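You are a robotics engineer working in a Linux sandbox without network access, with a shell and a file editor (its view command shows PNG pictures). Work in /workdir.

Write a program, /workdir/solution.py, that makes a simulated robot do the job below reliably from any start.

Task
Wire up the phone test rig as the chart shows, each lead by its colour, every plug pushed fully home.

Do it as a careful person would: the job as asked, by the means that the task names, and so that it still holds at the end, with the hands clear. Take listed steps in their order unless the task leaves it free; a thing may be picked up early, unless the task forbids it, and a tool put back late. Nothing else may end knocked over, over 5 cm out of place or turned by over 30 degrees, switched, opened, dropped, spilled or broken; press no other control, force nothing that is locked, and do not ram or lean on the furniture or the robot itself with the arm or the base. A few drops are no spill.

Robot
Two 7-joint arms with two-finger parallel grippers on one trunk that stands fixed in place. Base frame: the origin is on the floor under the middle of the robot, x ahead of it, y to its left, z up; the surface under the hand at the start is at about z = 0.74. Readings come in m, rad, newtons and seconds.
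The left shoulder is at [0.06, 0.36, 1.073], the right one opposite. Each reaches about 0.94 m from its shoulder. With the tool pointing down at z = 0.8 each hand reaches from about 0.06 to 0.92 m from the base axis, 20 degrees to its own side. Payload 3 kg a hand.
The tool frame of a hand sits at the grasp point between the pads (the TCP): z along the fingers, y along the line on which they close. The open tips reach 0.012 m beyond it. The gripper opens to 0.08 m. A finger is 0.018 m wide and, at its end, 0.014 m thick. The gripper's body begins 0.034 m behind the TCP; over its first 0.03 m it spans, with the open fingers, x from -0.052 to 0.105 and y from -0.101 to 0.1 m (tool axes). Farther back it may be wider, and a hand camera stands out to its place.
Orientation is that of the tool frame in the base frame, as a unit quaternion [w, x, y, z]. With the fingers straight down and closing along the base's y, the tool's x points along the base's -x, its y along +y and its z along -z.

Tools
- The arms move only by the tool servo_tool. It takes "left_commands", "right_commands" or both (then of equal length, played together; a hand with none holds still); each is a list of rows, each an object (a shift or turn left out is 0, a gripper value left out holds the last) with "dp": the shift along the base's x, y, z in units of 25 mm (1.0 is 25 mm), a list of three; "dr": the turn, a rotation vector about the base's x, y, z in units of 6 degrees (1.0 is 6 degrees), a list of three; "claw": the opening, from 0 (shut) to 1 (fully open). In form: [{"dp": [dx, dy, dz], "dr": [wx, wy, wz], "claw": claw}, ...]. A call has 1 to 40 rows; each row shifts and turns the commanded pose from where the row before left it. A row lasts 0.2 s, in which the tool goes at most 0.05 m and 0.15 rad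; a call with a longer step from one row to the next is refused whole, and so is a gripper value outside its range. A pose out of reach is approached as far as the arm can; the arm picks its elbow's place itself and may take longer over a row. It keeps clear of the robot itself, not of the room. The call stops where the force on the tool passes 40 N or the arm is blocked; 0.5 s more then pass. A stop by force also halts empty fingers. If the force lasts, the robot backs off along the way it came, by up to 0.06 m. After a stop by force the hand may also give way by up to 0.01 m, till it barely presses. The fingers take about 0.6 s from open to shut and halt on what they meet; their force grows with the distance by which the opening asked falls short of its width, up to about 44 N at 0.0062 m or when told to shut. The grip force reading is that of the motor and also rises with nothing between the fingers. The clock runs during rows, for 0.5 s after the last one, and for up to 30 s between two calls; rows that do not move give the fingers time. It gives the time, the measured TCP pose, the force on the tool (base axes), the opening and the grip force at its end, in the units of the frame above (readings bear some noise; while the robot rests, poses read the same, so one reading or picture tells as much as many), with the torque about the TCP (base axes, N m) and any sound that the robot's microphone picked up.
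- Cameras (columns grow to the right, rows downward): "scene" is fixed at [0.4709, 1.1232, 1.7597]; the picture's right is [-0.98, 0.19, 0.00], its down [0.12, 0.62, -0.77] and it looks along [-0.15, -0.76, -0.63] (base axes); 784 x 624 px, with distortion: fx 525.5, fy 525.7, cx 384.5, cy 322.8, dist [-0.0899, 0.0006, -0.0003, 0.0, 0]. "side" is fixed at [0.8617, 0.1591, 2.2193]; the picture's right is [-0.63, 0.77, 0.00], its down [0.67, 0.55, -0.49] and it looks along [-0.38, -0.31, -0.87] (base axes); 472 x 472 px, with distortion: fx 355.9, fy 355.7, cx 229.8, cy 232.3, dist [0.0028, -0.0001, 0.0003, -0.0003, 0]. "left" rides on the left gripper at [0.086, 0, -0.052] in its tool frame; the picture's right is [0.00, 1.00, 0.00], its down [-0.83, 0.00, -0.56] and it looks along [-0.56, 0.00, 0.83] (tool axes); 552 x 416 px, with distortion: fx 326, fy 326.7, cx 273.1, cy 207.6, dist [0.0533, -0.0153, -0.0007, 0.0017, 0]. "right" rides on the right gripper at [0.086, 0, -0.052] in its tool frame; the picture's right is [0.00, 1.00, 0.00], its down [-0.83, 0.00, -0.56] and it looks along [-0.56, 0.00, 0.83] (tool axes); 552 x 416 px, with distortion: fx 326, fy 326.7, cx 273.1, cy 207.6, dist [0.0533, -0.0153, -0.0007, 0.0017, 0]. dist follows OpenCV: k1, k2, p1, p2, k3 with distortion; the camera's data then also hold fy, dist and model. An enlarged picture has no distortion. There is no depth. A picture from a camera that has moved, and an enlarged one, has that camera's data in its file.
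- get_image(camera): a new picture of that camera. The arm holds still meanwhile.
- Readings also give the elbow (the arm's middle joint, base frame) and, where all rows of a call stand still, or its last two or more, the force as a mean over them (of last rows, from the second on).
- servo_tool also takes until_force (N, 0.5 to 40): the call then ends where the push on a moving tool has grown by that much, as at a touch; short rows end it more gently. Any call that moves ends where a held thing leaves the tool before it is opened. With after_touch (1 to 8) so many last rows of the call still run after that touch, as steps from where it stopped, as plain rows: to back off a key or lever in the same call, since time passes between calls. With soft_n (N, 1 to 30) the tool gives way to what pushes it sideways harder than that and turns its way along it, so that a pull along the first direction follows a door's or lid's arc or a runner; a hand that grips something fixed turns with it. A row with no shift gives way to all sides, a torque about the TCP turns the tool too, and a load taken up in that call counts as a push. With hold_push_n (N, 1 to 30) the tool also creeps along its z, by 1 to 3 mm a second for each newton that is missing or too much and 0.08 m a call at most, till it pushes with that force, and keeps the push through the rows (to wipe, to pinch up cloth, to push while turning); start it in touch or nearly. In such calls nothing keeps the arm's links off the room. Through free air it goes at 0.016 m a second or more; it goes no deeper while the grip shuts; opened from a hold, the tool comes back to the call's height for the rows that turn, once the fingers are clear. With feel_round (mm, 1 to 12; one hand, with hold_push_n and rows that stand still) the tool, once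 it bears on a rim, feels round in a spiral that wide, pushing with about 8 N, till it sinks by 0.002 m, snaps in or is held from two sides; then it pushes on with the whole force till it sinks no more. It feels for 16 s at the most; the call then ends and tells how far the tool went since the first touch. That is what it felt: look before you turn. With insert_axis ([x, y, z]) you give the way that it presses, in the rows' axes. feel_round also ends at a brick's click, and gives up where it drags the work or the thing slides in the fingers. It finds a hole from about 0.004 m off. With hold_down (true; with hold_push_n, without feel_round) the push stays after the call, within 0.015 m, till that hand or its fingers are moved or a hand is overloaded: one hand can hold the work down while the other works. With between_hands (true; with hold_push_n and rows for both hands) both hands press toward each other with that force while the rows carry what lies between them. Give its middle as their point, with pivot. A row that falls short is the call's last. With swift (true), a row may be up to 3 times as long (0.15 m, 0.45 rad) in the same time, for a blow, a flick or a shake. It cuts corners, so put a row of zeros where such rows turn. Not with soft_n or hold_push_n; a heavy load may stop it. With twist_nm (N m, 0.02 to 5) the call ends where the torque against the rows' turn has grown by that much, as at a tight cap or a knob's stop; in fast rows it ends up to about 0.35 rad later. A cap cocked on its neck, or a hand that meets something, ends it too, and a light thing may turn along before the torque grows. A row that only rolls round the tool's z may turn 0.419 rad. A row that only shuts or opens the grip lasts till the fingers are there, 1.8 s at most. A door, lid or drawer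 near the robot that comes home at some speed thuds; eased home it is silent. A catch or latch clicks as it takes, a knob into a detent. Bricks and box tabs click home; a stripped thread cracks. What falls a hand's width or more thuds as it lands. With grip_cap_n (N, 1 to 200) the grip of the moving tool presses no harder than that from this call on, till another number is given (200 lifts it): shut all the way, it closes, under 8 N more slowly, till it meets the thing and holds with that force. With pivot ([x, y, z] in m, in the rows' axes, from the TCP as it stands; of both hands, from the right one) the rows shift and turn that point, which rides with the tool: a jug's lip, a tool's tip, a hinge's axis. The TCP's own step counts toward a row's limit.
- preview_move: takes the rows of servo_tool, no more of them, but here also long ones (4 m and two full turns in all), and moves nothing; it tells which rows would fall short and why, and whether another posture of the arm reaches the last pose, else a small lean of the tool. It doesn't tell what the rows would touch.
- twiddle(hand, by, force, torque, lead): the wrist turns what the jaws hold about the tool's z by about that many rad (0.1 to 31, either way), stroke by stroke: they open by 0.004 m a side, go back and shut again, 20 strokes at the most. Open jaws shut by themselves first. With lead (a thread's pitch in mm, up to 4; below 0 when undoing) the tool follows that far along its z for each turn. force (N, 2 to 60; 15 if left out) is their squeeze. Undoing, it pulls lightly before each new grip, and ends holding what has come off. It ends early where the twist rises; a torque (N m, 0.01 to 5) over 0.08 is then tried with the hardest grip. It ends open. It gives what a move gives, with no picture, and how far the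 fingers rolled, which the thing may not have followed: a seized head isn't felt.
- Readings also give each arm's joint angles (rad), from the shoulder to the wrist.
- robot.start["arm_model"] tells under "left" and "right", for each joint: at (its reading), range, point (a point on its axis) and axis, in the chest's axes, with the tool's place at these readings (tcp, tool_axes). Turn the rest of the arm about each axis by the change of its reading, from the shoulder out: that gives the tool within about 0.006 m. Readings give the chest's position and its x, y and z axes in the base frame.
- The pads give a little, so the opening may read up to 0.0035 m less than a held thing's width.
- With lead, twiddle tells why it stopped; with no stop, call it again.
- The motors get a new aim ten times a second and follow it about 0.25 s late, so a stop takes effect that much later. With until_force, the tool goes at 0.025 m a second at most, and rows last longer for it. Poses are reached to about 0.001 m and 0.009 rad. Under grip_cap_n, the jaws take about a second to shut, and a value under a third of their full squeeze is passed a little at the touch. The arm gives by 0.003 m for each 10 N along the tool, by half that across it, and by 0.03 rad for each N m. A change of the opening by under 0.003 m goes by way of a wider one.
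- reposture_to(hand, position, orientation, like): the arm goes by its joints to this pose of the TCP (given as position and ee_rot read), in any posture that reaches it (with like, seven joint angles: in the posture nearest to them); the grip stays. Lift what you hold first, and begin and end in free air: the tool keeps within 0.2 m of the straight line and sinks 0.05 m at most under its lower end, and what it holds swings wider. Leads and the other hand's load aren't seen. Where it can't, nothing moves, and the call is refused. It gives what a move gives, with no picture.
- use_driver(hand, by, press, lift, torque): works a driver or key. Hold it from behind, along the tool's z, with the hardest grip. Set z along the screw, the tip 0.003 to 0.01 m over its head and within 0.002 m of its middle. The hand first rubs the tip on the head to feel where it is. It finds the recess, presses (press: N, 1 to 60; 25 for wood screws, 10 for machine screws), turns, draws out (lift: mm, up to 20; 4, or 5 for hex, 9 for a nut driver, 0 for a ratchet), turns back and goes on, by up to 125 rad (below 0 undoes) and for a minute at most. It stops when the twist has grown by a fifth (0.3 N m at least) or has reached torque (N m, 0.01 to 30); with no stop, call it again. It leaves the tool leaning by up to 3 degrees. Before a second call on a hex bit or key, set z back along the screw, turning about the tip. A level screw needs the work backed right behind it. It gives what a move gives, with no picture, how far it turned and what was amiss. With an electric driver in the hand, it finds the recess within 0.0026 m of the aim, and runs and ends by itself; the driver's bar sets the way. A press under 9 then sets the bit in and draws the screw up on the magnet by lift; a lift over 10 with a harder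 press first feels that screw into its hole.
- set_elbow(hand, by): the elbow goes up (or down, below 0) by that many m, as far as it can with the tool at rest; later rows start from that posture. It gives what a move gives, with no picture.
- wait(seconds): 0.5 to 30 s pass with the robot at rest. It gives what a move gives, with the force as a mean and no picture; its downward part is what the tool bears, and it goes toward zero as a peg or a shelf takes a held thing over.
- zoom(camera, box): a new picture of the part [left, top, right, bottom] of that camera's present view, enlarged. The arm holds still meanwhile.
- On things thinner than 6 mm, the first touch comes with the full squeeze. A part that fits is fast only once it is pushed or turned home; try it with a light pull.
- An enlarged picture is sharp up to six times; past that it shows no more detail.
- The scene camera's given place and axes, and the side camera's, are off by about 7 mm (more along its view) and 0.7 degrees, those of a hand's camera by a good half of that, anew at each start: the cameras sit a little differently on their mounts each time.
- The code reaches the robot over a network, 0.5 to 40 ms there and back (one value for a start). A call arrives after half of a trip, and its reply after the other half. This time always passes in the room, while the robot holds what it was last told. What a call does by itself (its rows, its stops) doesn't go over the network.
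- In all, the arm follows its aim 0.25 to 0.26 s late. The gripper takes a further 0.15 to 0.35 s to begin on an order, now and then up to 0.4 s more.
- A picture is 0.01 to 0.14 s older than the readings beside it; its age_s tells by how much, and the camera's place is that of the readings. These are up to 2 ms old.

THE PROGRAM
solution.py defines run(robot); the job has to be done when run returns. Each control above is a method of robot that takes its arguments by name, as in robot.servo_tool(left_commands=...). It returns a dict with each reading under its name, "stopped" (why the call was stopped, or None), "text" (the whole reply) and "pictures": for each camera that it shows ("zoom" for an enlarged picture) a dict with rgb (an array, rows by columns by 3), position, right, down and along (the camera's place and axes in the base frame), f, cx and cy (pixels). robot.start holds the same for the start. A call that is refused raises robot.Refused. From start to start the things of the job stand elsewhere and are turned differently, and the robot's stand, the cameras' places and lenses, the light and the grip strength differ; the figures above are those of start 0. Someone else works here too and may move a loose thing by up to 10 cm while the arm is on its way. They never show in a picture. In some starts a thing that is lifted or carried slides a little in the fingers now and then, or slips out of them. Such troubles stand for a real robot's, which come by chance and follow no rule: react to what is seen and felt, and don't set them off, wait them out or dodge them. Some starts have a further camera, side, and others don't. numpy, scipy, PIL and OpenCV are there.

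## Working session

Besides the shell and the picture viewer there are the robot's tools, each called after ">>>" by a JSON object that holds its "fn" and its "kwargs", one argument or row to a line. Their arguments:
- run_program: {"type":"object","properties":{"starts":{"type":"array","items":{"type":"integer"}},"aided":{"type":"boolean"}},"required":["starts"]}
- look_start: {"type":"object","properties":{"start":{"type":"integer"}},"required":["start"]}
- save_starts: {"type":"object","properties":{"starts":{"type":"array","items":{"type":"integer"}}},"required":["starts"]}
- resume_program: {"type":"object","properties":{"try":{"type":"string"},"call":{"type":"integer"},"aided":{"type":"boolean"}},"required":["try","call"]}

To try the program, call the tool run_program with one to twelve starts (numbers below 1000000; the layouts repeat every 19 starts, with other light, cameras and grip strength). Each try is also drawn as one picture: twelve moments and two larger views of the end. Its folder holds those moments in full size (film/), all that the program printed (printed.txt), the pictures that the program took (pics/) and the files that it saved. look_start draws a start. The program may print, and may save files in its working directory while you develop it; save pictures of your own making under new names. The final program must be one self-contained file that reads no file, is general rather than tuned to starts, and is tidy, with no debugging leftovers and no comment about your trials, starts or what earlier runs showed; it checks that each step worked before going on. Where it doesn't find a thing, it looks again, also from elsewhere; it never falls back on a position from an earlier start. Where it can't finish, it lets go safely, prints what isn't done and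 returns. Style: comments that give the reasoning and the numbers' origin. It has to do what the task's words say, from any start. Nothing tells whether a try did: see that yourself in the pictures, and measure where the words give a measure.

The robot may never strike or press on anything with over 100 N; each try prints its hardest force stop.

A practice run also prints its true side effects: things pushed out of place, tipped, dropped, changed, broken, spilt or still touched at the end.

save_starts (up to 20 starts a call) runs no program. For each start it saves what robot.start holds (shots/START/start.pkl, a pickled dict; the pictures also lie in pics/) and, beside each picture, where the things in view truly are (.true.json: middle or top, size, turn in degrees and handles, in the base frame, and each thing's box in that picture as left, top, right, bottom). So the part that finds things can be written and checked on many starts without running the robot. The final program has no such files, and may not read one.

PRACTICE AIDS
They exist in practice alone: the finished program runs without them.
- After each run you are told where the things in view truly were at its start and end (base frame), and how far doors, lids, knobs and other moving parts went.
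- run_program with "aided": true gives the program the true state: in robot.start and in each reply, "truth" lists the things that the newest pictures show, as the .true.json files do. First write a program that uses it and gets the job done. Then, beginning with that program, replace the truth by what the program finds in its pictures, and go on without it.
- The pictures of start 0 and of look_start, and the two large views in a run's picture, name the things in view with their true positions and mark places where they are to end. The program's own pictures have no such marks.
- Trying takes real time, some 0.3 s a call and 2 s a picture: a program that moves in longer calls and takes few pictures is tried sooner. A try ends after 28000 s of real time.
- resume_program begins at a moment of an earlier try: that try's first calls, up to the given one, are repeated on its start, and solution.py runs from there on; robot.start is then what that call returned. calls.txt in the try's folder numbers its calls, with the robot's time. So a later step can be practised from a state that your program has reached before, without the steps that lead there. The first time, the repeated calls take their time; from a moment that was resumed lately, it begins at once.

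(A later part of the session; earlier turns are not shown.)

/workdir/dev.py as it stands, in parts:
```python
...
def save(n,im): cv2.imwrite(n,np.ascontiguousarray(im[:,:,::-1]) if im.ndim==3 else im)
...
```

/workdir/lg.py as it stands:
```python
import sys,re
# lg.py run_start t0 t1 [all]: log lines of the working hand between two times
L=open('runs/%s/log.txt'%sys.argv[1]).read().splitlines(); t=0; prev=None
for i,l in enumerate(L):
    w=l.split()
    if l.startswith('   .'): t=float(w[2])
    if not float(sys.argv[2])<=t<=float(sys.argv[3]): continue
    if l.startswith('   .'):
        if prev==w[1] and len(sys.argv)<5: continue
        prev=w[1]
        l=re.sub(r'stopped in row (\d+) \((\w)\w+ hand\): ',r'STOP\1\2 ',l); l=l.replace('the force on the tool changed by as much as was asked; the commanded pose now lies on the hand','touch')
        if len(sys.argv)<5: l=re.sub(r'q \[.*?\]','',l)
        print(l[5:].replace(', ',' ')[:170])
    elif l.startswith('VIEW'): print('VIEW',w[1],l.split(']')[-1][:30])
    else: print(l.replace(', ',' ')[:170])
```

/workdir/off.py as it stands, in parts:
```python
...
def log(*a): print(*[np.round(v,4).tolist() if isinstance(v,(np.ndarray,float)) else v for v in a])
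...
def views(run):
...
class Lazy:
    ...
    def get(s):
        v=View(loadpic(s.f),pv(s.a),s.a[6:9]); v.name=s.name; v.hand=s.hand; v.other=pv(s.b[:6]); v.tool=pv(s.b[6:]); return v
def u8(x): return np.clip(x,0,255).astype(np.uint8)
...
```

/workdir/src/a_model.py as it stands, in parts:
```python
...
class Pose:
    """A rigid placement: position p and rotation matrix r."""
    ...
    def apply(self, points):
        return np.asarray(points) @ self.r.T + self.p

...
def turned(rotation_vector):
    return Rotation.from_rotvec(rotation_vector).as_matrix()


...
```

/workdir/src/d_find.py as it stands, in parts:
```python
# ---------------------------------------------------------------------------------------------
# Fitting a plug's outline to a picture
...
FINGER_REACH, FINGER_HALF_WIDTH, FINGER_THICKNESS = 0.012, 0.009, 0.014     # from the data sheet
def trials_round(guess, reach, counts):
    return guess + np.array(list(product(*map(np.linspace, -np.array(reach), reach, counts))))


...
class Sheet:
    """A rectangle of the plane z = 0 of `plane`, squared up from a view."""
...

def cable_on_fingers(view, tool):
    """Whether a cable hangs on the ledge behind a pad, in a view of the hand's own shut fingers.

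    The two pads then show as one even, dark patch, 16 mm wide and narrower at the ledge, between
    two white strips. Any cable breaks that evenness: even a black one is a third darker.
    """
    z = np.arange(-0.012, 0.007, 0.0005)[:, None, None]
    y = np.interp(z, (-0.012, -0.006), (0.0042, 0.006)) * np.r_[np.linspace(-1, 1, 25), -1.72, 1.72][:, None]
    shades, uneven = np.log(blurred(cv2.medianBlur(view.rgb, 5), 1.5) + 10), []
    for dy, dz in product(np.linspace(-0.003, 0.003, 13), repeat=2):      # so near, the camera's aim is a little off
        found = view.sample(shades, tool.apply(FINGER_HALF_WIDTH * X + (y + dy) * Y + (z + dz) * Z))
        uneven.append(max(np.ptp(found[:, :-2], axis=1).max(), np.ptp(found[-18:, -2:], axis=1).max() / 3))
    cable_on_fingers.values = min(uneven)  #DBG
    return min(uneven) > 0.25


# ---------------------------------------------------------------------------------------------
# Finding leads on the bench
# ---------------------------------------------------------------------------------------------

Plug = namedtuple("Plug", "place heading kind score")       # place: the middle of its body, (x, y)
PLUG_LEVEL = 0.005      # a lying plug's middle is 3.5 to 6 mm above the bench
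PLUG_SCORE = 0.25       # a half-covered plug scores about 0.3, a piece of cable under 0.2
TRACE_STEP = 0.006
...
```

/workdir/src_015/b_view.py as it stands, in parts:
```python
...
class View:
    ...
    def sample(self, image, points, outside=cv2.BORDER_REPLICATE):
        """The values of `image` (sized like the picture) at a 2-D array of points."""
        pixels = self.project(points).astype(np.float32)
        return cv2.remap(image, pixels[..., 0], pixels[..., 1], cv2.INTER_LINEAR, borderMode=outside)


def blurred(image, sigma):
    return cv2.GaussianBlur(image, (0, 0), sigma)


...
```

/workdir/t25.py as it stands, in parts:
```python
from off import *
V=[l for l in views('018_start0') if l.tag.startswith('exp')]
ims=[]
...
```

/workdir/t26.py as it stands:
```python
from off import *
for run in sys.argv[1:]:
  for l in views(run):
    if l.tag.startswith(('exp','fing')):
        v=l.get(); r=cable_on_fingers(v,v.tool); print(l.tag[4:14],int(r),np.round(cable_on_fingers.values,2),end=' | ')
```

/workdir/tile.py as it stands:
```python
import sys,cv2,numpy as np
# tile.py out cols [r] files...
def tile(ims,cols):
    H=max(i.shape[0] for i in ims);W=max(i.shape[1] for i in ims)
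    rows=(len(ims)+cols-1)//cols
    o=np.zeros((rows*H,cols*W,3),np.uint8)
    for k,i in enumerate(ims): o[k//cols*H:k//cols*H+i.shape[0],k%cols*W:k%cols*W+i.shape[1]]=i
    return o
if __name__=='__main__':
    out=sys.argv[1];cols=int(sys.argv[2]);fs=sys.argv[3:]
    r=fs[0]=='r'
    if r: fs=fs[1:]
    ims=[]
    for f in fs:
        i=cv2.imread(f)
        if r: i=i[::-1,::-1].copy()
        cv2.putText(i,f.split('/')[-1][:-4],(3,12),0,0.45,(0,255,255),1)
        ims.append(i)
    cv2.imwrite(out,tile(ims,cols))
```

View /workdir/v/a.png

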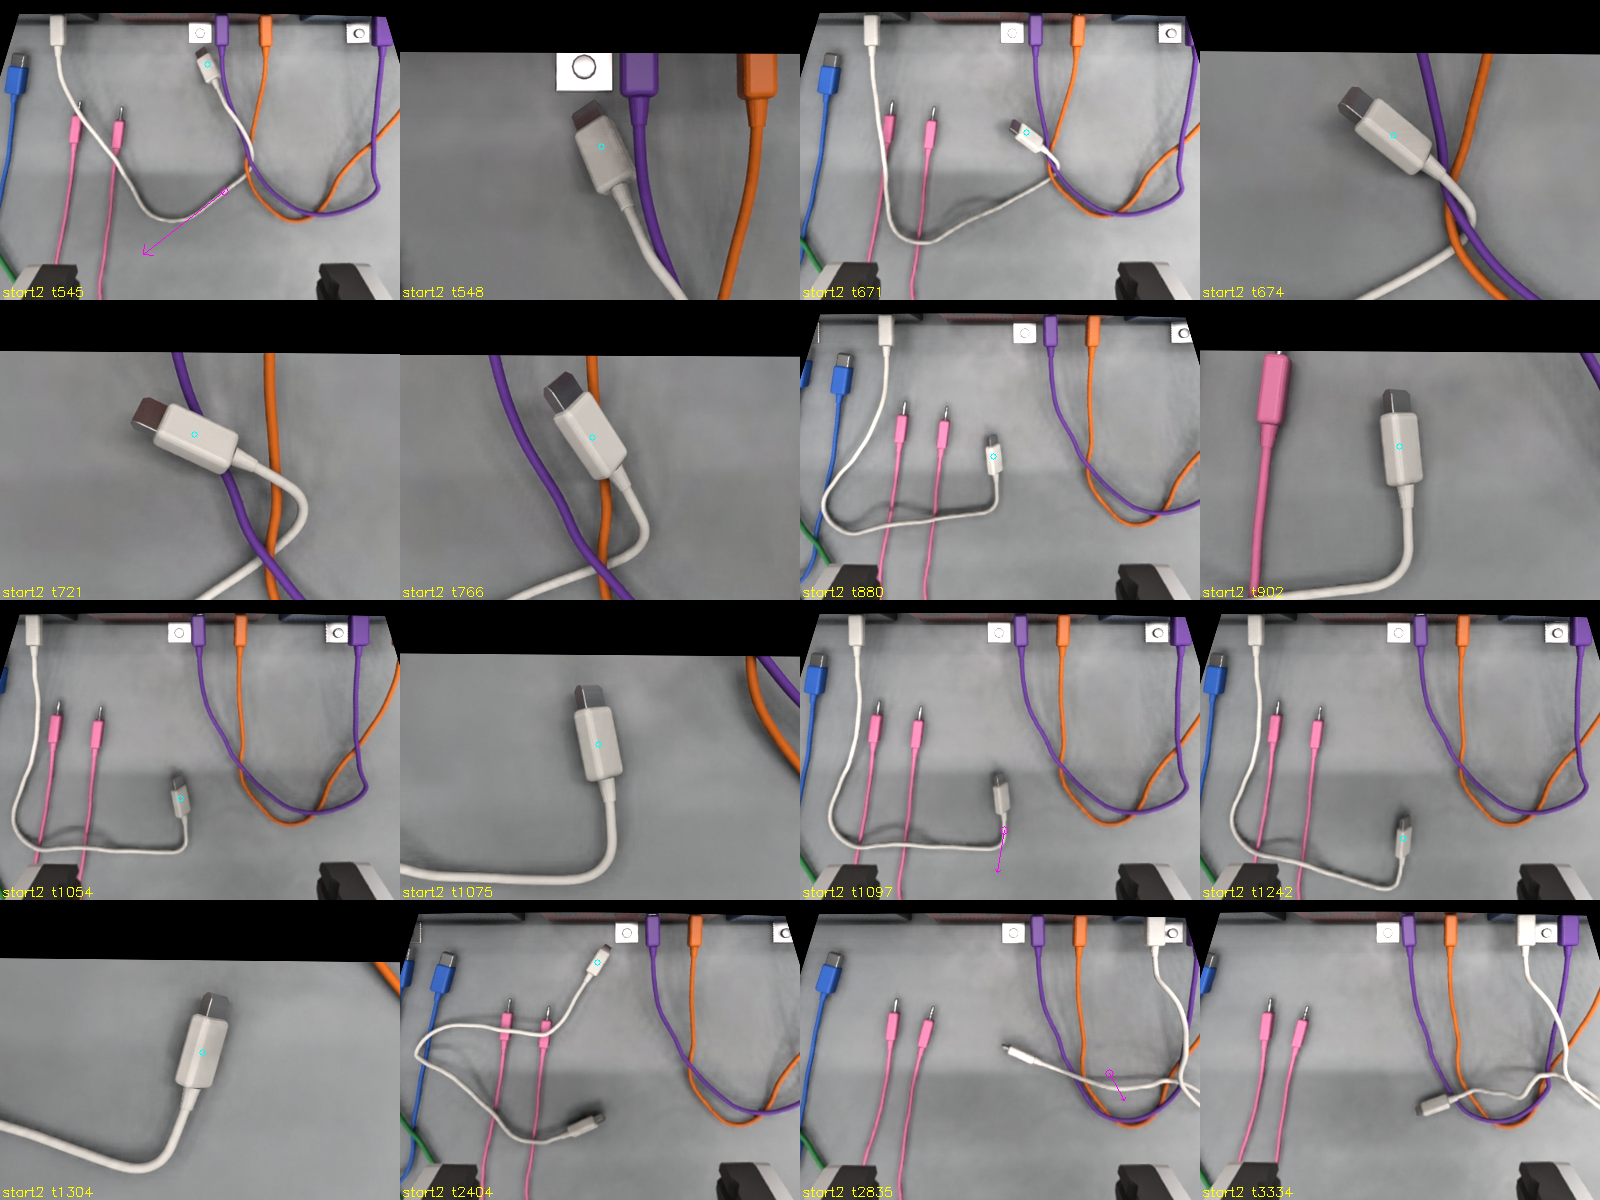

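```bash
cd /workdir; python3 lg.py 019_start2 985 1030 all | cut -c1-150 | head -30; grep -H "closed to 0.00[5-8]\|closed to 0.01[6-9]" runs/0{09,10,11,12,13,14,15}_*/log.txt | sed 's/runs.//; s/.log.txt:TROUBLE the fingers//' | head -30
```

```text
481 1000.0 r [-0.0992 -0.5949 0.4795] e [0.8 1.0 -0.5] F [-0.9 0.2 0.4] w 0.0117 q [-1.5 0.8 2.0 2.0 -0.9 1.3 -2.5]  
481 1000.0 l [-0.075 -0.3959 0.145] e [-0.0 1.0 0.0] F [-0.5 0.4 0.8] w 0.0799 q [-0.3 1.2 1.1 1.6 -0.8 0.7 -0.6]  
482 1009.9 r [-0.1494 -0.5949 0.2506] e [0.6 1.0 0.6] F [-0.5 0.6 1.0] w 0.0117 q [-1.6 0.8 1.7 2.5 -1.2 0.8 -2.2]  
482 1009.9 l [-0.0757 -0.3968 0.1455] e [-0.7 0.1 0.5] F [0.4 -0.3 0.1] w 0.0799 q [-0.3 1.2 1.1 1.6 -0.8 0.7 -0.6]  
483 1019.0 r [-0.081 -0.4483 0.1118] e [0.1 0.7 -0.1] F [-1.2 0.3 -0.5] w 0.0117 q [-0.7 0.9 1.1 2.1 -1.5 0.8 -1.8]  
483 1019.0 l [-0.0755 -0.2503 0.1448] e [-0.5 -0.3 -0.2] F [0.2 -0.2 -0.5] w 0.0799 q [-0.7 1.1 1.2 1.9 -0.9 0.7 -0.7]  
484 1021.0 r [-0.0808 -0.4488 0.0763] e [0.3 0.2 -0.6] F [0.1 -0.8 -0.2] w 0.0117 q [-0.7 0.9 1.0 2.1 -1.6 0.8 -1.8]  
484 1021.0 l [-0.0755 -0.2505 0.1448] e [-0.5 -0.5 -0.2] F [-0.0 -0.4 0.1] w 0.0799 q [-0.7 1.1 1.2 1.9 -0.9 0.7 -0.7]  
VIEW 485_zoom  side white usb-c 0.00168 -0.0
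HOLD 0.329 [2.2 -0.0 0.5] 0.6685 0.0117
486 1025.8 r [-0.0312 -0.4504 0.0487] e [0.4 -0.9 0.7] F [-0.3 -0.1 0.1] w 0.0117 q [-0.6 1.1 1.0 1.9 -1.6 0.8 -1.9]  
487 1026.9 r [-0.0308 -0.4493 0.0476] e [0.8 0.2 -0.4] F [0.0 0.5 0.3] w 0.0117 q [-0.6 1.1 1.0 1.9 -1.6 0.8 -1.9]  
488 1028.0 r [-0.0309 -0.4493 0.0477] e [0.7 0.2 -0.3] F [-0.4 0.4 0.1] w 0.0117 q [-0.6 1.1 1.0 1.9 -1.6 0.8 -1.9]  
489 1029.2 r [-0.0323 -0.4491 0.0477] e [-0.7 0.4 -0.3] F [0.8 0.1 -0.3] w 0.0117 q [-0.6 1.1 1.0 1.9 -1.6 0.8 -1.9]  
009_start10 closed to 0.0052 m on the blue plug
015_start30 closed to 0.0072 m on the purple plug
015_start30 closed to 0.0065 m on the purple plug
015_start30 closed to 0.0070 m on the purple plug
015_start30 closed to 0.0160 m on the white plug
015_start31 closed to 0.0170 m on the blue plug
015_start31 closed to 0.0172 m on the blue plug
015_start31 closed to 0.0084 m on the purple pluggrep: runs/013_*/log.txt: No such file or directory
```

```bash
cd /workdir; python3 lg.py 019_start2 2397 2600 | grep -v "^VIEW" | cut -c1-170 | head -40;  rm -f v/a.png; python3 sh.py 019_start2:2400c:2425s:2450:2450c:2475s:2510s:2540s:2600
```

```text
1170 2397.6 r [-0.0218 -0.4485 0.0901] e [0.2 0.3 0.1] F [-0.4 -0.8 -0.5] w 0.0001   
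FINGERS 0.11 0.0001
===== white 26 2397.6
1172 2399.6 r [-0.1196 -0.449 0.1874] e [0.0 -0.0 -0.1] F [0.8 0.1 0.4] w 0.0801   
1174 2404.1 r [-0.1195 -0.5471 0.1882] e [0.1 -0.7 0.7] F [1.0 1.3 0.5] w 0.0801   
FOUND white [(0.81 [-0.042 -0.545] -32 'usb-c')]
1176 2408.7 r [-0.1117 -0.5449 0.0976] e [-0.5 0.1 0.1] F [0.6 0.2 0.2] w 0.0801   
CLOSE white 0.848 [-0.0429 -0.5442] -32.5783 FIXTURE USB grip (1.1 0.0245 -23 28) False 
1178 2411.2 r [-0.0493 -0.5405 0.0898] e [0.5 0.4 -0.2] F [-0.4 -0.9 0.7] w 0.0241   
1179 2412.6 r [-0.0498 -0.541 0.0561] e [-0.0 -0.1 0.3] F [-0.2 -0.6 0.5] w 0.0241   
1180 2414.9 r [-0.0493 -0.5409 0.0207] e [0.5 0.0 -1.1] F [1.1 -0.8 -0.3] w 0.0241   
1181 2416.2 r [-0.0494 -0.5411 0.0163] e [0.4 -0.2 0.5] F [-1.0 0.2 -0.7] w 0.0241   
1182 2417.7 r [-0.0495 -0.5412 0.0165] e [0.3 -0.3 0.7] F [0.4 0.5 0.4] w 0.0116   
1183 2426.1 r [-0.0826 -0.449 0.1027] e [-0.4 0.1 0.2] F [0.5 -0.2 0.2] w 0.0116   
1184 2427.8 r [-0.0828 -0.4488 0.0772] e [-0.6 0.3 -0.8] F [-0.5 0.1 -0.4] w 0.0116   
HOLD 0.2548 [2.3 -0.0 3.6] -9.4537 0.0116
1186 2430.6 r [-0.082 -0.4489 0.113] e [0.2 0.2 0.0] F [0.0 0.4 -0.6] w 0.0116   
HOLD 0.2645 [2.2 -0.0 3.6] -9.6446 0.0116
1188 2437.2 r [-0.0348 -0.4489 0.0433] e [-0.4 0.4 0.6] F [-0.8 0.4 -0.5] w 0.0116   
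1189 2438.4 r [-0.0349 -0.449 0.0434] e [-0.5 0.3 0.7] F [1.0 -0.4 0.0] w 0.0116   
1190 2439.5 r [-0.0344 -0.4494 0.0422] e [-0.0 -0.1 -0.5] F [1.0 0.1 -0.7] w 0.0116   
1191 2442.9 r [-0.0247 -0.4493 0.0438] e [9.7 0.0 1.1] F [-1.2 0.7 1.2] w 0.0116  snap STOP3r it sank and bears again or is held from two sides; the commanded pose is now
INSERT FIXTURE USB right 18 off [0.0 -0.1 -0.4] drift [0.4 -0.2 -1.0] ['snap'] 2442.9
1192 2444.4 r [-0.0247 -0.4493 0.0438] e [0.0 0.0 0.0] F [-0.4 -0.6 -0.1] w 0.0196   
1193 2447.4 r [-0.0245 -0.4496 0.0894] e [0.2 -0.3 -0.6] F [0.5 -1.0 -0.9] w 0.0196   
1194 2448.9 r [-0.0244 -0.4496 0.0894] e [0.3 -0.3 -0.6] F [-0.3 0.1 -0.6] w 0.0001   
FINGERS 0.11 0.0001
===== white 1 2448.9
1196 2450.8 r [-0.1195 -0.5468 0.1872] e [0.1 -0.4 -0.3] F [-0.2 0.3 -0.2] w 0.0799   
1198 2453.7 r [-0.1863 -0.5468 0.2071] e [-0.3 -0.4 -0.9] F [0.4 -0.0 0.1] w 0.0799   
FOUND white [(0.37 [-0.203 -0.529] -56 'usb-a')]
1200 2456.3 r [-0.2665 -0.5282 0.1026] e [-0.5 0.5 0.4] F [-0.2 0.6 0.3] w 0.0799   
ELBOW right 0.0916 [-1.0 0.3 1.1 2.7 -1.1 0.3 -2.0] [-1.3 0.6 1.4 2.7 -1.4 0.6 -1.8] 2457.7
CLOSE white 0.5646 [-0.2028 -0.5288] -61.1459 HUB 1 grip (0.0 0.025 -61 20) False 
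1202 2461.0 r [-0.2049 -0.5236 0.0894] e [0.8 -0.2 -0.6] F [0.2 -0.9 -0.2] w 0.0254   
1203 2462.4 r [-0.205 -0.5236 0.0558] e [0.7 -0.2 0.4] F [-0.4 -0.1 -0.2] w 0.0254   
1204 2463.5 r [-0.2059 -0.5234 0.0559] e [-0.2 0.0 0.5] F [1.1 -0.6 0.4] w 0.0254   
1205 2465.8 r [-0.2061 -0.5233 0.0213] e [-0.4 0.1 -0.1] F [0.5 -0.3 -0.3] w 0.0254   
1206 2467.2 r [-0.2055 -0.5235 0.0155] e [0.2 -0.1 0.1] F [0.2 -1.3 -1.0] w 0.0254   
1207 2468.5 r [-0.2054 -0.5236 0.0155] e [0.3 -0.2 0.1] F [0.2 0.2 -0.7] w 0.0165   
```

View /workdir/v/a.png

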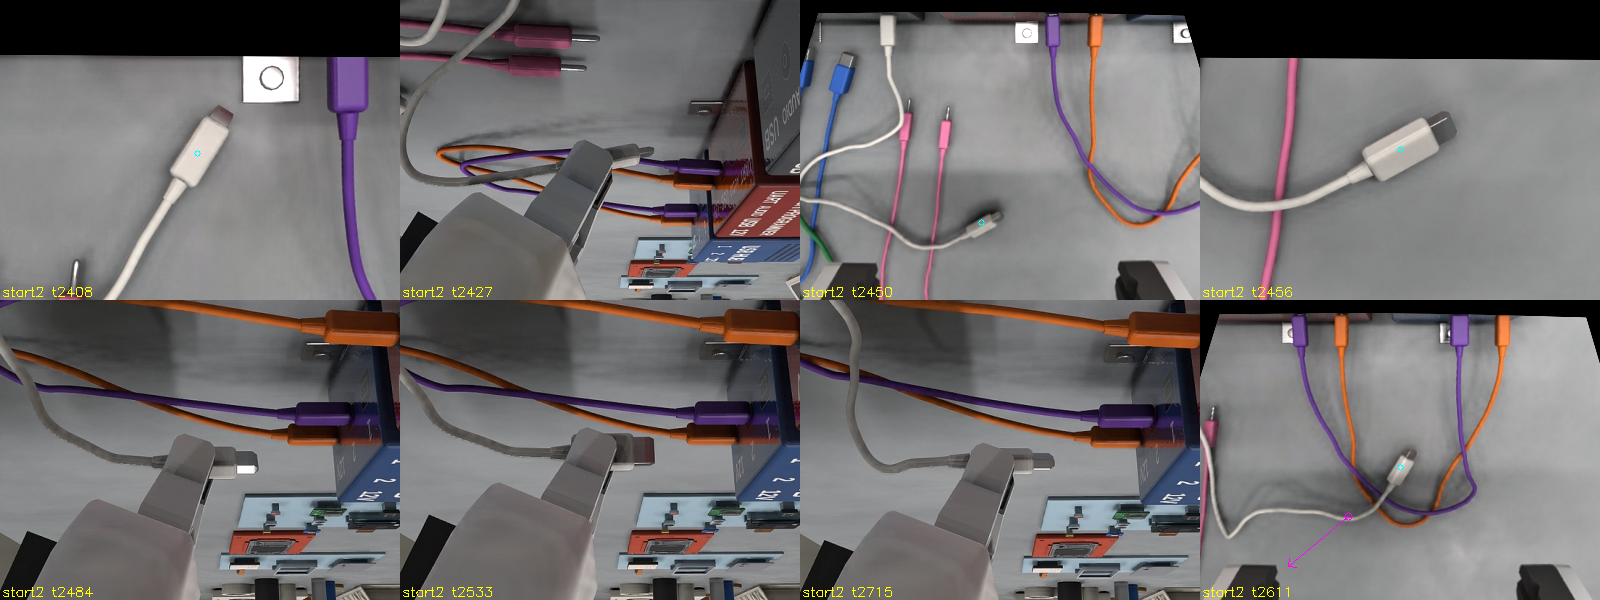

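```bash
cd /workdir; rm -f v/a.png; cat > t29.py <<'E'
from off import *
def feat(view,tool):
    z=np.arange(-0.012,0.007,0.0005)[:,None,None]
    y=np.interp(z,(-0.012,-0.006),(0.0042,0.006))*np.linspace(-1,1,25)[:,None]
    shades,out=np.log(blurred(cv2.medianBlur(view.rgb,5),1.5)+10),[]
    for dy,dz in product(np.linspace(-0.003,0.003,13),repeat=2):
        f=view.sample(shades,tool.apply(FINGER_HALF_WIDTH*X+(y+dy)*Y+(z+dz)*Z))
        face=f[14:]; tone=np.median(face,(0,1))
        a=np.ptp(face,axis=1).max(); b=(f[:14]-tone).max()
        out.append((max(a,b/2),a,b))
    return min(out)
R=[]
for run in ['018_start0','019_start0','019_start1','019_start2','019_start3']:
  for k,l in enumerate([l for l in views(run) if l.tag.startswith(('exp','fing'))]):
    v=l.get(); s=Sheet(v,v.tool@Pose(0.009*X,turned(-np.pi/2*Y)),(-0.022,-0.022),(0.022,0.022),0.0003)
    R.append((feat(v,v.tool),run[2]+run[-1]+':%d'%k,u8(s.rgb*1.4).copy()))
R.sort(key=lambda r:-r[0][0]); print(len(R),[round(r[0][0],2) for r in R])
ims=[]
for f,n,im in R[20:68]:
    cv2.putText(im,'%s %.2f %.2f'%(n,f[1],f[2]),(2,12),0,.42,(255,255,0),1); ims.append(im)
save('v/a.png',tile(ims,12))
E
python3 t29.py
```

```text
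217 [np.float32(1.68), np.float32(1.57), np.float32(1.55), np.float32(1.44), np.float32(1.44), np.float32(1.38), np.float32(1.37), np.float32(1.33), np.float32(1.3), np.float32(1.28), np.float32(1.24), np.float32(1.23), np.float32(1.18), np.float32(1.11), np.float32(1.09), np.float32(1.08), np.float32(1.03), np.float32(0.98), np.float32(0.95), np.float32(0.92), np.float32(0.8), np.float32(0.77), np.float32(0.74), np.float32(0.71), np.float32(0.69), np.float32(0.52), np.float32(0.37), np.float32(0.34), np.float32(0.34), np.float32(0.33), np.float32(0.33), np.float32(0.31), np.float32(0.31), np.float32(0.3), np.float32(0.3), np.float32(0.3), np.float32(0.29), np.float32(0.29), np.float32(0.28), np.float32(0.28), np.float32(0.27), np.float32(0.27), np.float32(0.27), np.float32(0.26), np.float32(0.26), np.float32(0.26), np.float32(0.25), np.float32(0.21), np.float32(0.2), np.float32(0.2), np.float32(0.19), np.float32(0.19), np.float32(0.16), np.float32(0.15), np.float32(0.15), np.float32(0.15), np.float32(0.15), np.float32(0.14), np.float32(0.14), np.float32(0.14), np.float32(0.14), np.float32(0.14), np.float32(0.14), np.float32(0.13), np.float32(0.13), np.float32(0.13), np.float32(0.13), np.float32(0.13), np.float32(0.13), np.float32(0.13), np.float32(0.13), np.float32(0.13), np.float32(0.13), np.float32(0.13), np.float32(0.12), np.float32(0.12), np.float32(0.12), np.float32(0.12), np.float32(0.12), np.float32(0.12), np.float32(0.12), np.float32(0.12), np.float32(0.12), np.float32(0.12), np.float32(0.12), np.float32(0.12), np.float32(0.11), np.float32(0.11), np.float32(0.11), np.float32(0.11), np.float32(0.11), np.float32(0.11), np.float32(0.11), np.float32(0.11), np.float32(0.11), np.float32(0.11), np.float32(0.1), np.float32(0.1), np.float32(0.1), np.float32(0.1), np.float32(0.1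), np.float32(0.1), np.float32(0.1), np.float32(0.1), np.float32(0.1), np.float32(0.1), np.float32(0.1), np.float32(0.1), np.float32(0.1), np.float32(0.1), np.float32(0.1), np.float32(0.1), np.float32(0.1), np.float32(0.1), np.float32(0.1), np.float32(0.1), np.float32(0.09), np.float32(0.09), np.float32(0.09), np.float32(0.09), np.float32(0.09), np.float32(0.09), np.float32(0.09), np.float32(0.09), np.float32(0.09), np.float32(0.09), np.float32(0.09), np.float32(0.09), np.float32(0.09), np.float32(0.09), np.float32(0.09), np.float32(0.09), np.float32(0.09), np.float32(0.08), np.float32(0.08), np.float32(0.08), np.float32(0.08), np.float32(0.08), np.float32(0.08), np.float32(0.08), np.float32(0.08), np.float32(0.08), np.float32(0.08), np.float32(0.08), np.float32(0.08), np.float32(0.08), np.float32(0.08), np.float32(0.08), np.float32(0.08), np.float32(0.08), np.float32(0.07), np.float32(0.07), np.float32(0.07), np.float32(0.07), np.float32(0.07), np.float32(0.07), np.float32(0.07), np.float32(0.07), np.float32(0.07), np.float32(0.07), np.float32(0.07), np.float32(0.07), np.float32(0.07), np.float32(0.07), np.float32(0.07), np.float32(0.07), np.float32(0.07), np.float32(0.06), np.float32(0.06), np.float32(0.06), np.float32(0.06), np.float32(0.06), np.float32(0.06), np.float32(0.06), np.float32(0.06), np.float32(0.06), np.float32(0.06), np.float32(0.06), np.float32(0.06), np.float32(0.06), np.float32(0.06), np.float32(0.06), np.float32(0.06), np.float32(0.06), np.float32(0.06), np.float32(0.06), np.float32(0.06), np.float32(0.06), np.float32(0.05), np.float32(0.05), np.float32(0.05), np.float32(0.05), np.float32(0.05), np.float32(0.05), np.float32(0.05), np.float32(0.05), np.float32(0.05), np.float32(0.05), np.float32(0.05), np.float32(0.05), np.float32(0.05), np.float32(0.05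), np.float32(0.05), np.float32(0.05), np.float32(0.04), np.float32(0.04), np.float32(0.04), np.float32(0.04), np.float32(0.04), np.float32(0.04), np.float32(0.04), np.float32(0.04), np.float32(0.04), np.float32(0.04), np.float32(0.04), np.float32(0.04), np.float32(0.03)]
```

View /workdir/v/a.png

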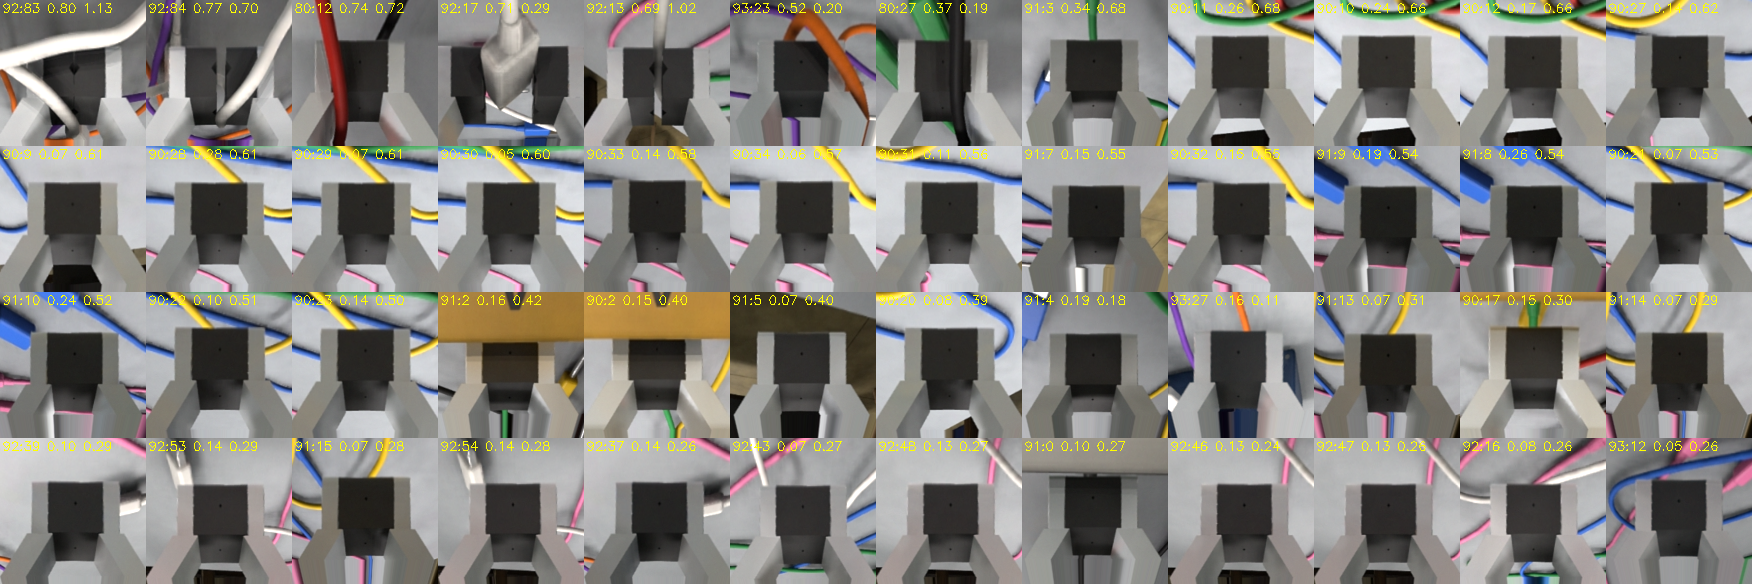

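```bash
cd /workdir; rm -f v/a.png; python3 - <<'E'
s=open('src/d_find.py').read()
a=s.index('def cable_on_fingers'); b=s.index('# ------',a)
s=s[:a]+'''def cable_on_fingers(view, tool):
    """Whether a cable hangs on the ledge behind a pad, in a view of the hand's own shut fingers.

    The two pads then show as one even, dark patch, 16 mm wide, between two white strips. Any
    cable breaks that evenness: even a black one is a third darker. On the ledge itself the light
    may double the brightness, so there only a coloured or white cable can be told.
    """
    def on_front(ys, zs):
        return np.array([[(FINGER_HALF_WIDTH, y, z) for y in ys] for z in zs])

    parts = (on_front(np.linspace(-0.006, 0.006, 25), np.linspace(-0.005, 0.007, 25)),
             on_front(np.linspace(-0.004, 0.004, 17), np.linspace(-0.012, -0.006, 13)),
             on_front((-0.0103, 0.0103), np.linspace(-0.002, 0.007, 19)))
    shades, flaws = np.log(blurred(cv2.medianBlur(view.rgb, 5), 1.5) + 10), []
    for shift in trials_round(0, (0, 0.003, 0.003), (1, 13, 13)):       # so near, the camera's aim is a little off
        pads, ledge, strips = (view.sample(shades, tool.apply(part + shift)) for part in parts)
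        tone = np.median(pads, (0, 1))
        flaws.append(max(np.ptp(pads, axis=1).max(), (ledge - tone).max() / 4, 0.5 - (strips - tone).min()))
    cable_on_fingers.values = min(flaws)  #DBG
    return min(flaws) > 0.27


'''+s[b:]
open('src/d_find.py','w').write(s)
E
cat > t29.py <<'E'
from off import *
R=[]
for run in sys.argv[3:]:
  for k,l in enumerate([l for l in views(run) if l.tag.startswith(('exp','fing'))]):
    v=l.get(); s=Sheet(v,v.tool@Pose(0.009*X,turned(-np.pi/2*Y)),(-0.022,-0.022),(0.022,0.022),0.0003)
    cable_on_fingers(v,v.tool)
    R.append((float(cable_on_fingers.values),run[2]+run[9:]+':%d'%k,u8(s.rgb*1.4).copy()))
R.sort(key=lambda r:-r[0]); print(len(R),[round(r[0],2) for r in R[:60]])
ims=[]
for f,n,im in R[int(sys.argv[1]):int(sys.argv[2])]:
    cv2.putText(im,'%s %.2f'%(n,f),(2,12),0,.42,(255,255,0),1); ims.append(im)
save('v/a.png',tile(ims,12))
E
python3 t29.py 22 46 018_start0 019_start0 019_start1 019_start2 019_start3
```

```text
217 [1.68, 1.57, 1.55, 1.49, 1.44, 1.44, 1.38, 1.37, 1.34, 1.3, 1.28, 1.28, 1.27, 1.24, 1.23, 1.18, 1.09, 1.08, 1.04, 0.98, 0.95, 0.87, 0.84, 0.74, 0.69, 0.64, 0.38, 0.21, 0.17, 0.17, 0.17, 0.16, 0.16, 0.16, 0.16, 0.16, 0.16, 0.16, 0.15, 0.15, 0.15, 0.15, 0.15, 0.14, 0.14, 0.14, 0.14, 0.14, 0.13, 0.13, 0.13, 0.12, 0.12, 0.11, 0.11, 0.11, 0.1, 0.1, 0.1, 0.1]
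```

View /workdir/v/a.png

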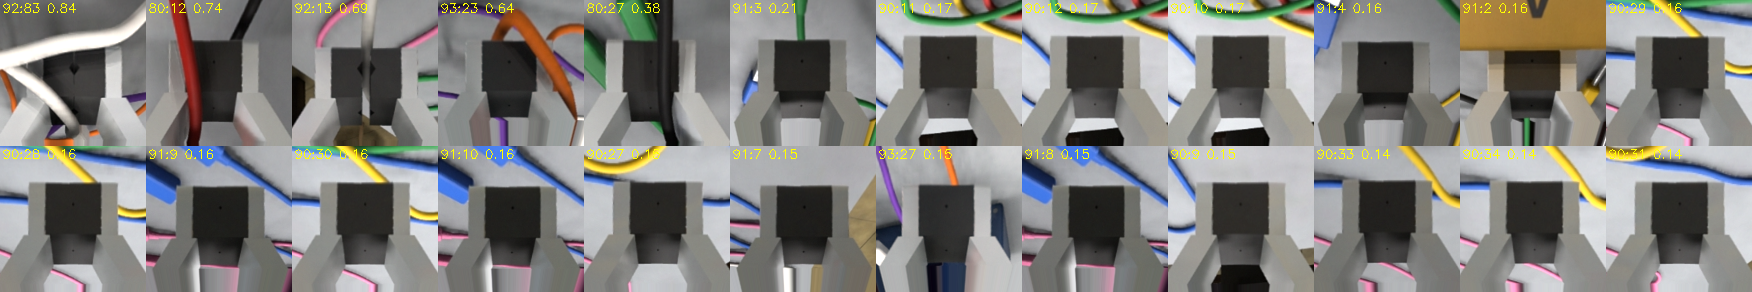

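```bash
cd /workdir; rm -f v/a.png; python3 lg.py 019_start2 2070 2135 | grep -v "^VIEW" | cut -c1-170 | head -30; python3 - <<'E'
from off import *
V=[l for l in views('019_start2') if l.tag.startswith('fing')]
save('v/a.png',tile([cv2.resize(cv2.imread(V[k].f)[...,::-1],(400,300)) for k in (35,36,37,57)],4)); print([V[k].name for k in (35,36,37,57)])
E
```

```text
1004 2071.1 r [-0.1191 -0.4489 0.1872] e [0.5 0.1 -0.3] F [0.8 0.9 0.5] w 0.0795   
1006 2073.1 r [-0.1201 -0.5099 0.1877] e [-0.5 -0.1 0.2] F [-0.8 0.2 -0.2] w 0.0795   
1008 2075.2 r [-0.0561 -0.4194 0.2078] e [-0.1 0.8 -0.2] F [0.1 -0.3 -0.1] w 0.0795   
1010 2077.4 r [-0.0564 -0.6006 0.2075] e [-0.4 -0.4 -0.5] F [0.2 0.5 0.0] w 0.0795   
PULL white 3.6004 [-0.2236 -0.5484 0.011] -46.9376 [-0.2533 -0.5448 0.013] -6.9376 spot -0.1941 -0.5572
1012 2080.5 r [-0.2237 -0.5481 0.0903] e [-0.2 0.3 0.3] F [-0.6 0.3 0.3] w 0.0132   
1013 2081.8 r [-0.2233 -0.5489 0.0511] e [0.2 -0.5 0.1] F [0.0 0.1 0.2] w 0.0132   
1014 2084.2 r [-0.2238 -0.5486 0.0175] e [-0.3 -0.2 0.5] F [-0.1 0.6 0.7] w 0.0132   
1015 2085.9 r [-0.2241 -0.5489 0.0122] e [-0.6 -0.5 1.2] F [0.1 -0.2 -1.0] w 0.0132   STOP6r the force on the tool passed its limit at 40 N (the readings are from after t
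1016 2087.0 r [-0.2241 -0.5489 0.0123] e [0.0 0.0 -0.4] F [0.5 -0.0 -0.1] w 0.0132   
1017 2088.5 r [-0.2241 -0.5489 0.0123] e [0.0 0.0 -0.4] F [-0.5 -0.5 0.1] w 0.0028   
PINCH 0.0028 0.0013
1018 2091.3 r [-0.253 -0.5444 0.0229] e [0.3 0.4 -0.1] F [0.3 -0.2 0.2] w 0.0028   
1019 2092.6 r [-0.2525 -0.5454 0.0163] e [0.5 -1.0 0.3] F [-0.8 -0.5 -0.5] w 0.0028   
1020 2094.1 r [-0.2526 -0.5454 0.0163] e [0.4 -1.0 0.3] F [0.7 -0.9 0.3] w 0.0112   
1021 2098.1 r [-0.253 -0.5445 0.0897] e [-0.4 0.9 -0.3] F [-0.1 -0.1 0.6] w 0.0112   
1022 2099.6 r [-0.253 -0.5446 0.0897] e [-0.4 0.8 -0.3] F [0.4 -0.5 -0.5] w 0.0001   
FINGERS 0.27 0.0001
NOTE shake off
1024 2105.7 r [-0.1195 -0.5447 0.0697] e [0.5 -0.1 -0.3] F [-0.9 0.2 -0.2] w 0.0001   
1025 2107.6 r [-0.1197 -0.5446 0.0696] e [0.3 -0.0 -0.4] F [-0.1 0.1 -0.8] w 0.0502   
1026 2111.8 r [-0.1306 -0.634 0.0699] e [0.2 -0.1 -0.1] F [0.5 0.3 0.4] w 0.0502   
1027 2119.6 r [-0.11 -0.4542 0.0693] e [-0.8 1.0 -0.7] F [-0.1 -0.1 0.2] w 0.0502   
1028 2123.8 r [-0.1198 -0.5452 0.0699] e [0.2 -0.6 -0.1] F [0.0 0.0 -1.0] w 0.0502   
1029 2125.7 r [-0.1201 -0.5446 0.0901] e [-0.3 0.6 0.1] F [0.3 0.7 -0.5] w 0.0502   
1030 2127.4 r [-0.12 -0.5446 0.0901] e [-0.2 0.6 0.1] F [-0.4 0.7 0.2] w 0.0003   
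FINGERS 0.34 0.0003
NOTE shake off
1032 2129.9 r [-0.1206 -0.545 0.0707] e [-0.6 -0.4 0.7] F [0.2 0.6 0.0] w 0.0003   
1033 2131.6 r [-0.1206 -0.5451 0.0707] e [-0.6 -0.5 0.7] F [-0.5 0.1 0.0] w 0.0497   
['735_right', '769_right', '777_right', '1186_right']
```

View /workdir/v/a.png

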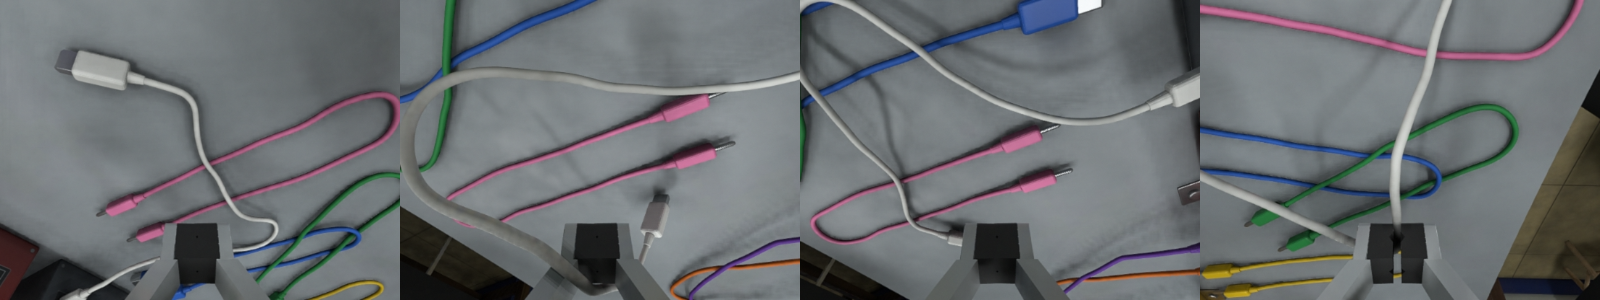

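```bash
cd /workdir; rm -f v/a.png; python3 - <<'E'
s=open('src/d_find.py').read()
a=s.index('def cable_on_fingers'); b=s.index('# ------',a)
s=s[:a]+'''def cable_on_fingers(view, tool):
    """Whether a cable hangs on the ledge behind a pad, in a view of the hand's own shut fingers.

    The two pads then show as one even, dark patch, 16 mm wide, between two white strips. Any
    cable breaks that evenness: even a black one is a third darker. Soft shadows fall on the
    ledge itself, so there only a sharp edge counts.
    """
    def on_front(ys, zs):
        return np.array([[(FINGER_HALF_WIDTH, y, z) for y in ys] for z in zs])

    parts = (on_front(np.linspace(-0.006, 0.006, 25), np.linspace(-0.004, 0.0105, 30)),
             on_front(np.linspace(-0.004, 0.004, 17), np.linspace(-0.013, -0.007, 13)),
             on_front((-0.0103, 0.0103), np.linspace(-0.002, 0.007, 19)))
    shades, flaws = np.log(blurred(cv2.medianBlur(view.rgb, 5), 1.5) + 10), []
    for shift in trials_round(0, (0, 0.003, 0.003), (1, 13, 13)):       # so near, the camera's aim is a little off
        pads, ledge, strips = (view.sample(shades, tool.apply(part + shift)) for part in parts)
        flaws.append(max(np.ptp(pads, axis=1).max(), np.abs(ledge[:, 2:] - ledge[:, :-2]).max(),
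                         0.5 - (strips - np.median(pads, (0, 1))).min()))
    cable_on_fingers.values = min(flaws)  #DBG
    return min(flaws) > 0.3


'''+s[b:]
open('src/d_find.py','w').write(s)
E
python3 t29.py 24 48 018_start0 019_start0 019_start1 019_start2 019_start3
```

```text
217 [1.84, 1.68, 1.59, 1.58, 1.55, 1.49, 1.45, 1.44, 1.41, 1.39, 1.38, 1.38, 1.36, 1.3, 1.29, 1.28, 1.23, 1.21, 1.17, 1.1, 1.09, 0.92, 0.89, 0.76, 0.71, 0.7, 0.66, 0.64, 0.64, 0.63, 0.63, 0.6, 0.6, 0.55, 0.54, 0.52, 0.52, 0.51, 0.5, 0.5, 0.49, 0.47, 0.44, 0.43, 0.42, 0.4, 0.38, 0.37, 0.36, 0.35, 0.35, 0.34, 0.33, 0.33, 0.32, 0.32, 0.31, 0.3, 0.29, 0.29]
```

View /workdir/v/a.png

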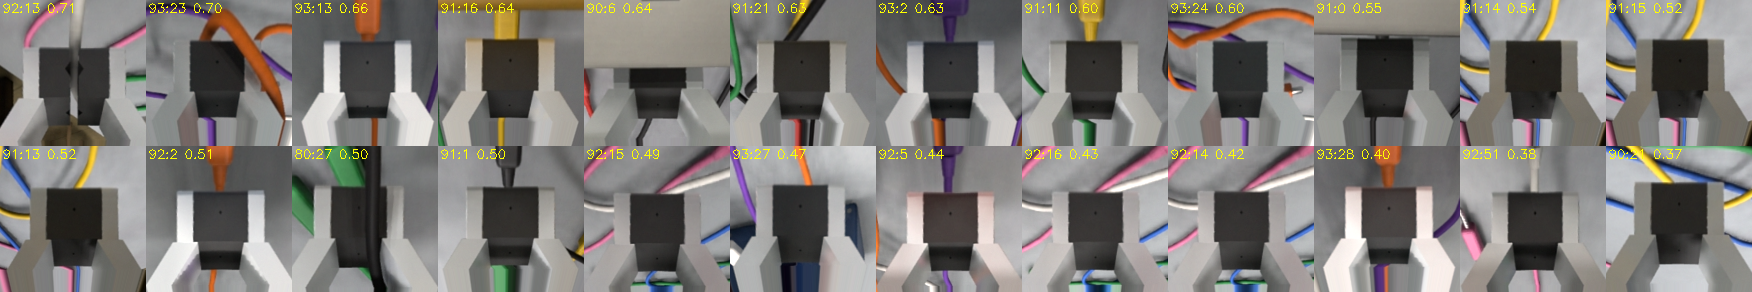

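```bash
cd /workdir; rm -f v/a.png; sed -i 's/np.linspace(-0.004, 0.0105, 30)/np.linspace(-0.004, 0.008, 25)/; s/np.linspace(-0.013, -0.007, 13)/np.linspace(-0.012, -0.007, 11)/' src/d_find.py; python3 t29.py 24 36 018_start0 019_start0 019_start1 019_start2 019_start3; python3 t26.py 019_start2 | tr '|' '\n' | sed -n 37p
```

```text
217 [1.68, 1.57, 1.55, 1.55, 1.49, 1.44, 1.44, 1.4, 1.39, 1.38, 1.38, 1.35, 1.3, 1.28, 1.26, 1.23, 1.18, 1.14, 1.1, 1.09, 0.95, 0.85, 0.75, 0.74, 0.71, 0.67, 0.38, 0.18, 0.18, 0.17, 0.17, 0.17, 0.17, 0.17, 0.16, 0.16, 0.15, 0.15, 0.14, 0.14, 0.14, 0.13, 0.13, 0.13, 0.13, 0.12, 0.12, 0.12, 0.12, 0.12, 0.12, 0.12, 0.11, 0.11, 0.11, 0.11, 0.11, 0.11, 0.11, 0.11]
 ers 0 0.17 
```

View /workdir/v/a.png

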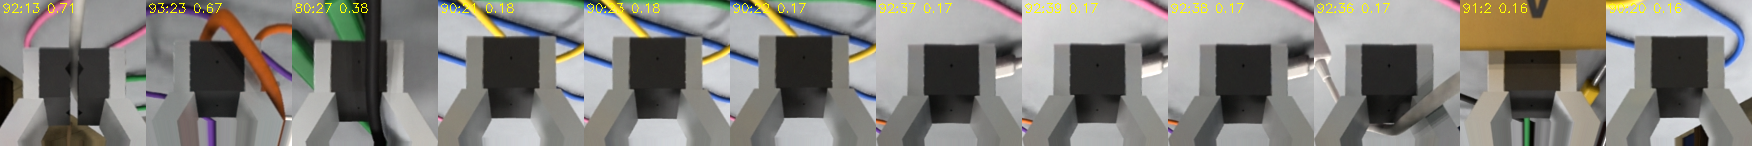

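```bash
cd /workdir; sed -i 's/return min(flaws) > 0.3$/return min(flaws) > 0.27/' src/d_find.py; rm -f v/a.png; python3 sh.py 019_start0:140:190:270:305:440:570:851:1000:1060:1130:1548:1700 019_start3:307:370:430:530 019_start3:649:770:810:1000
```

```text
(no output)
```

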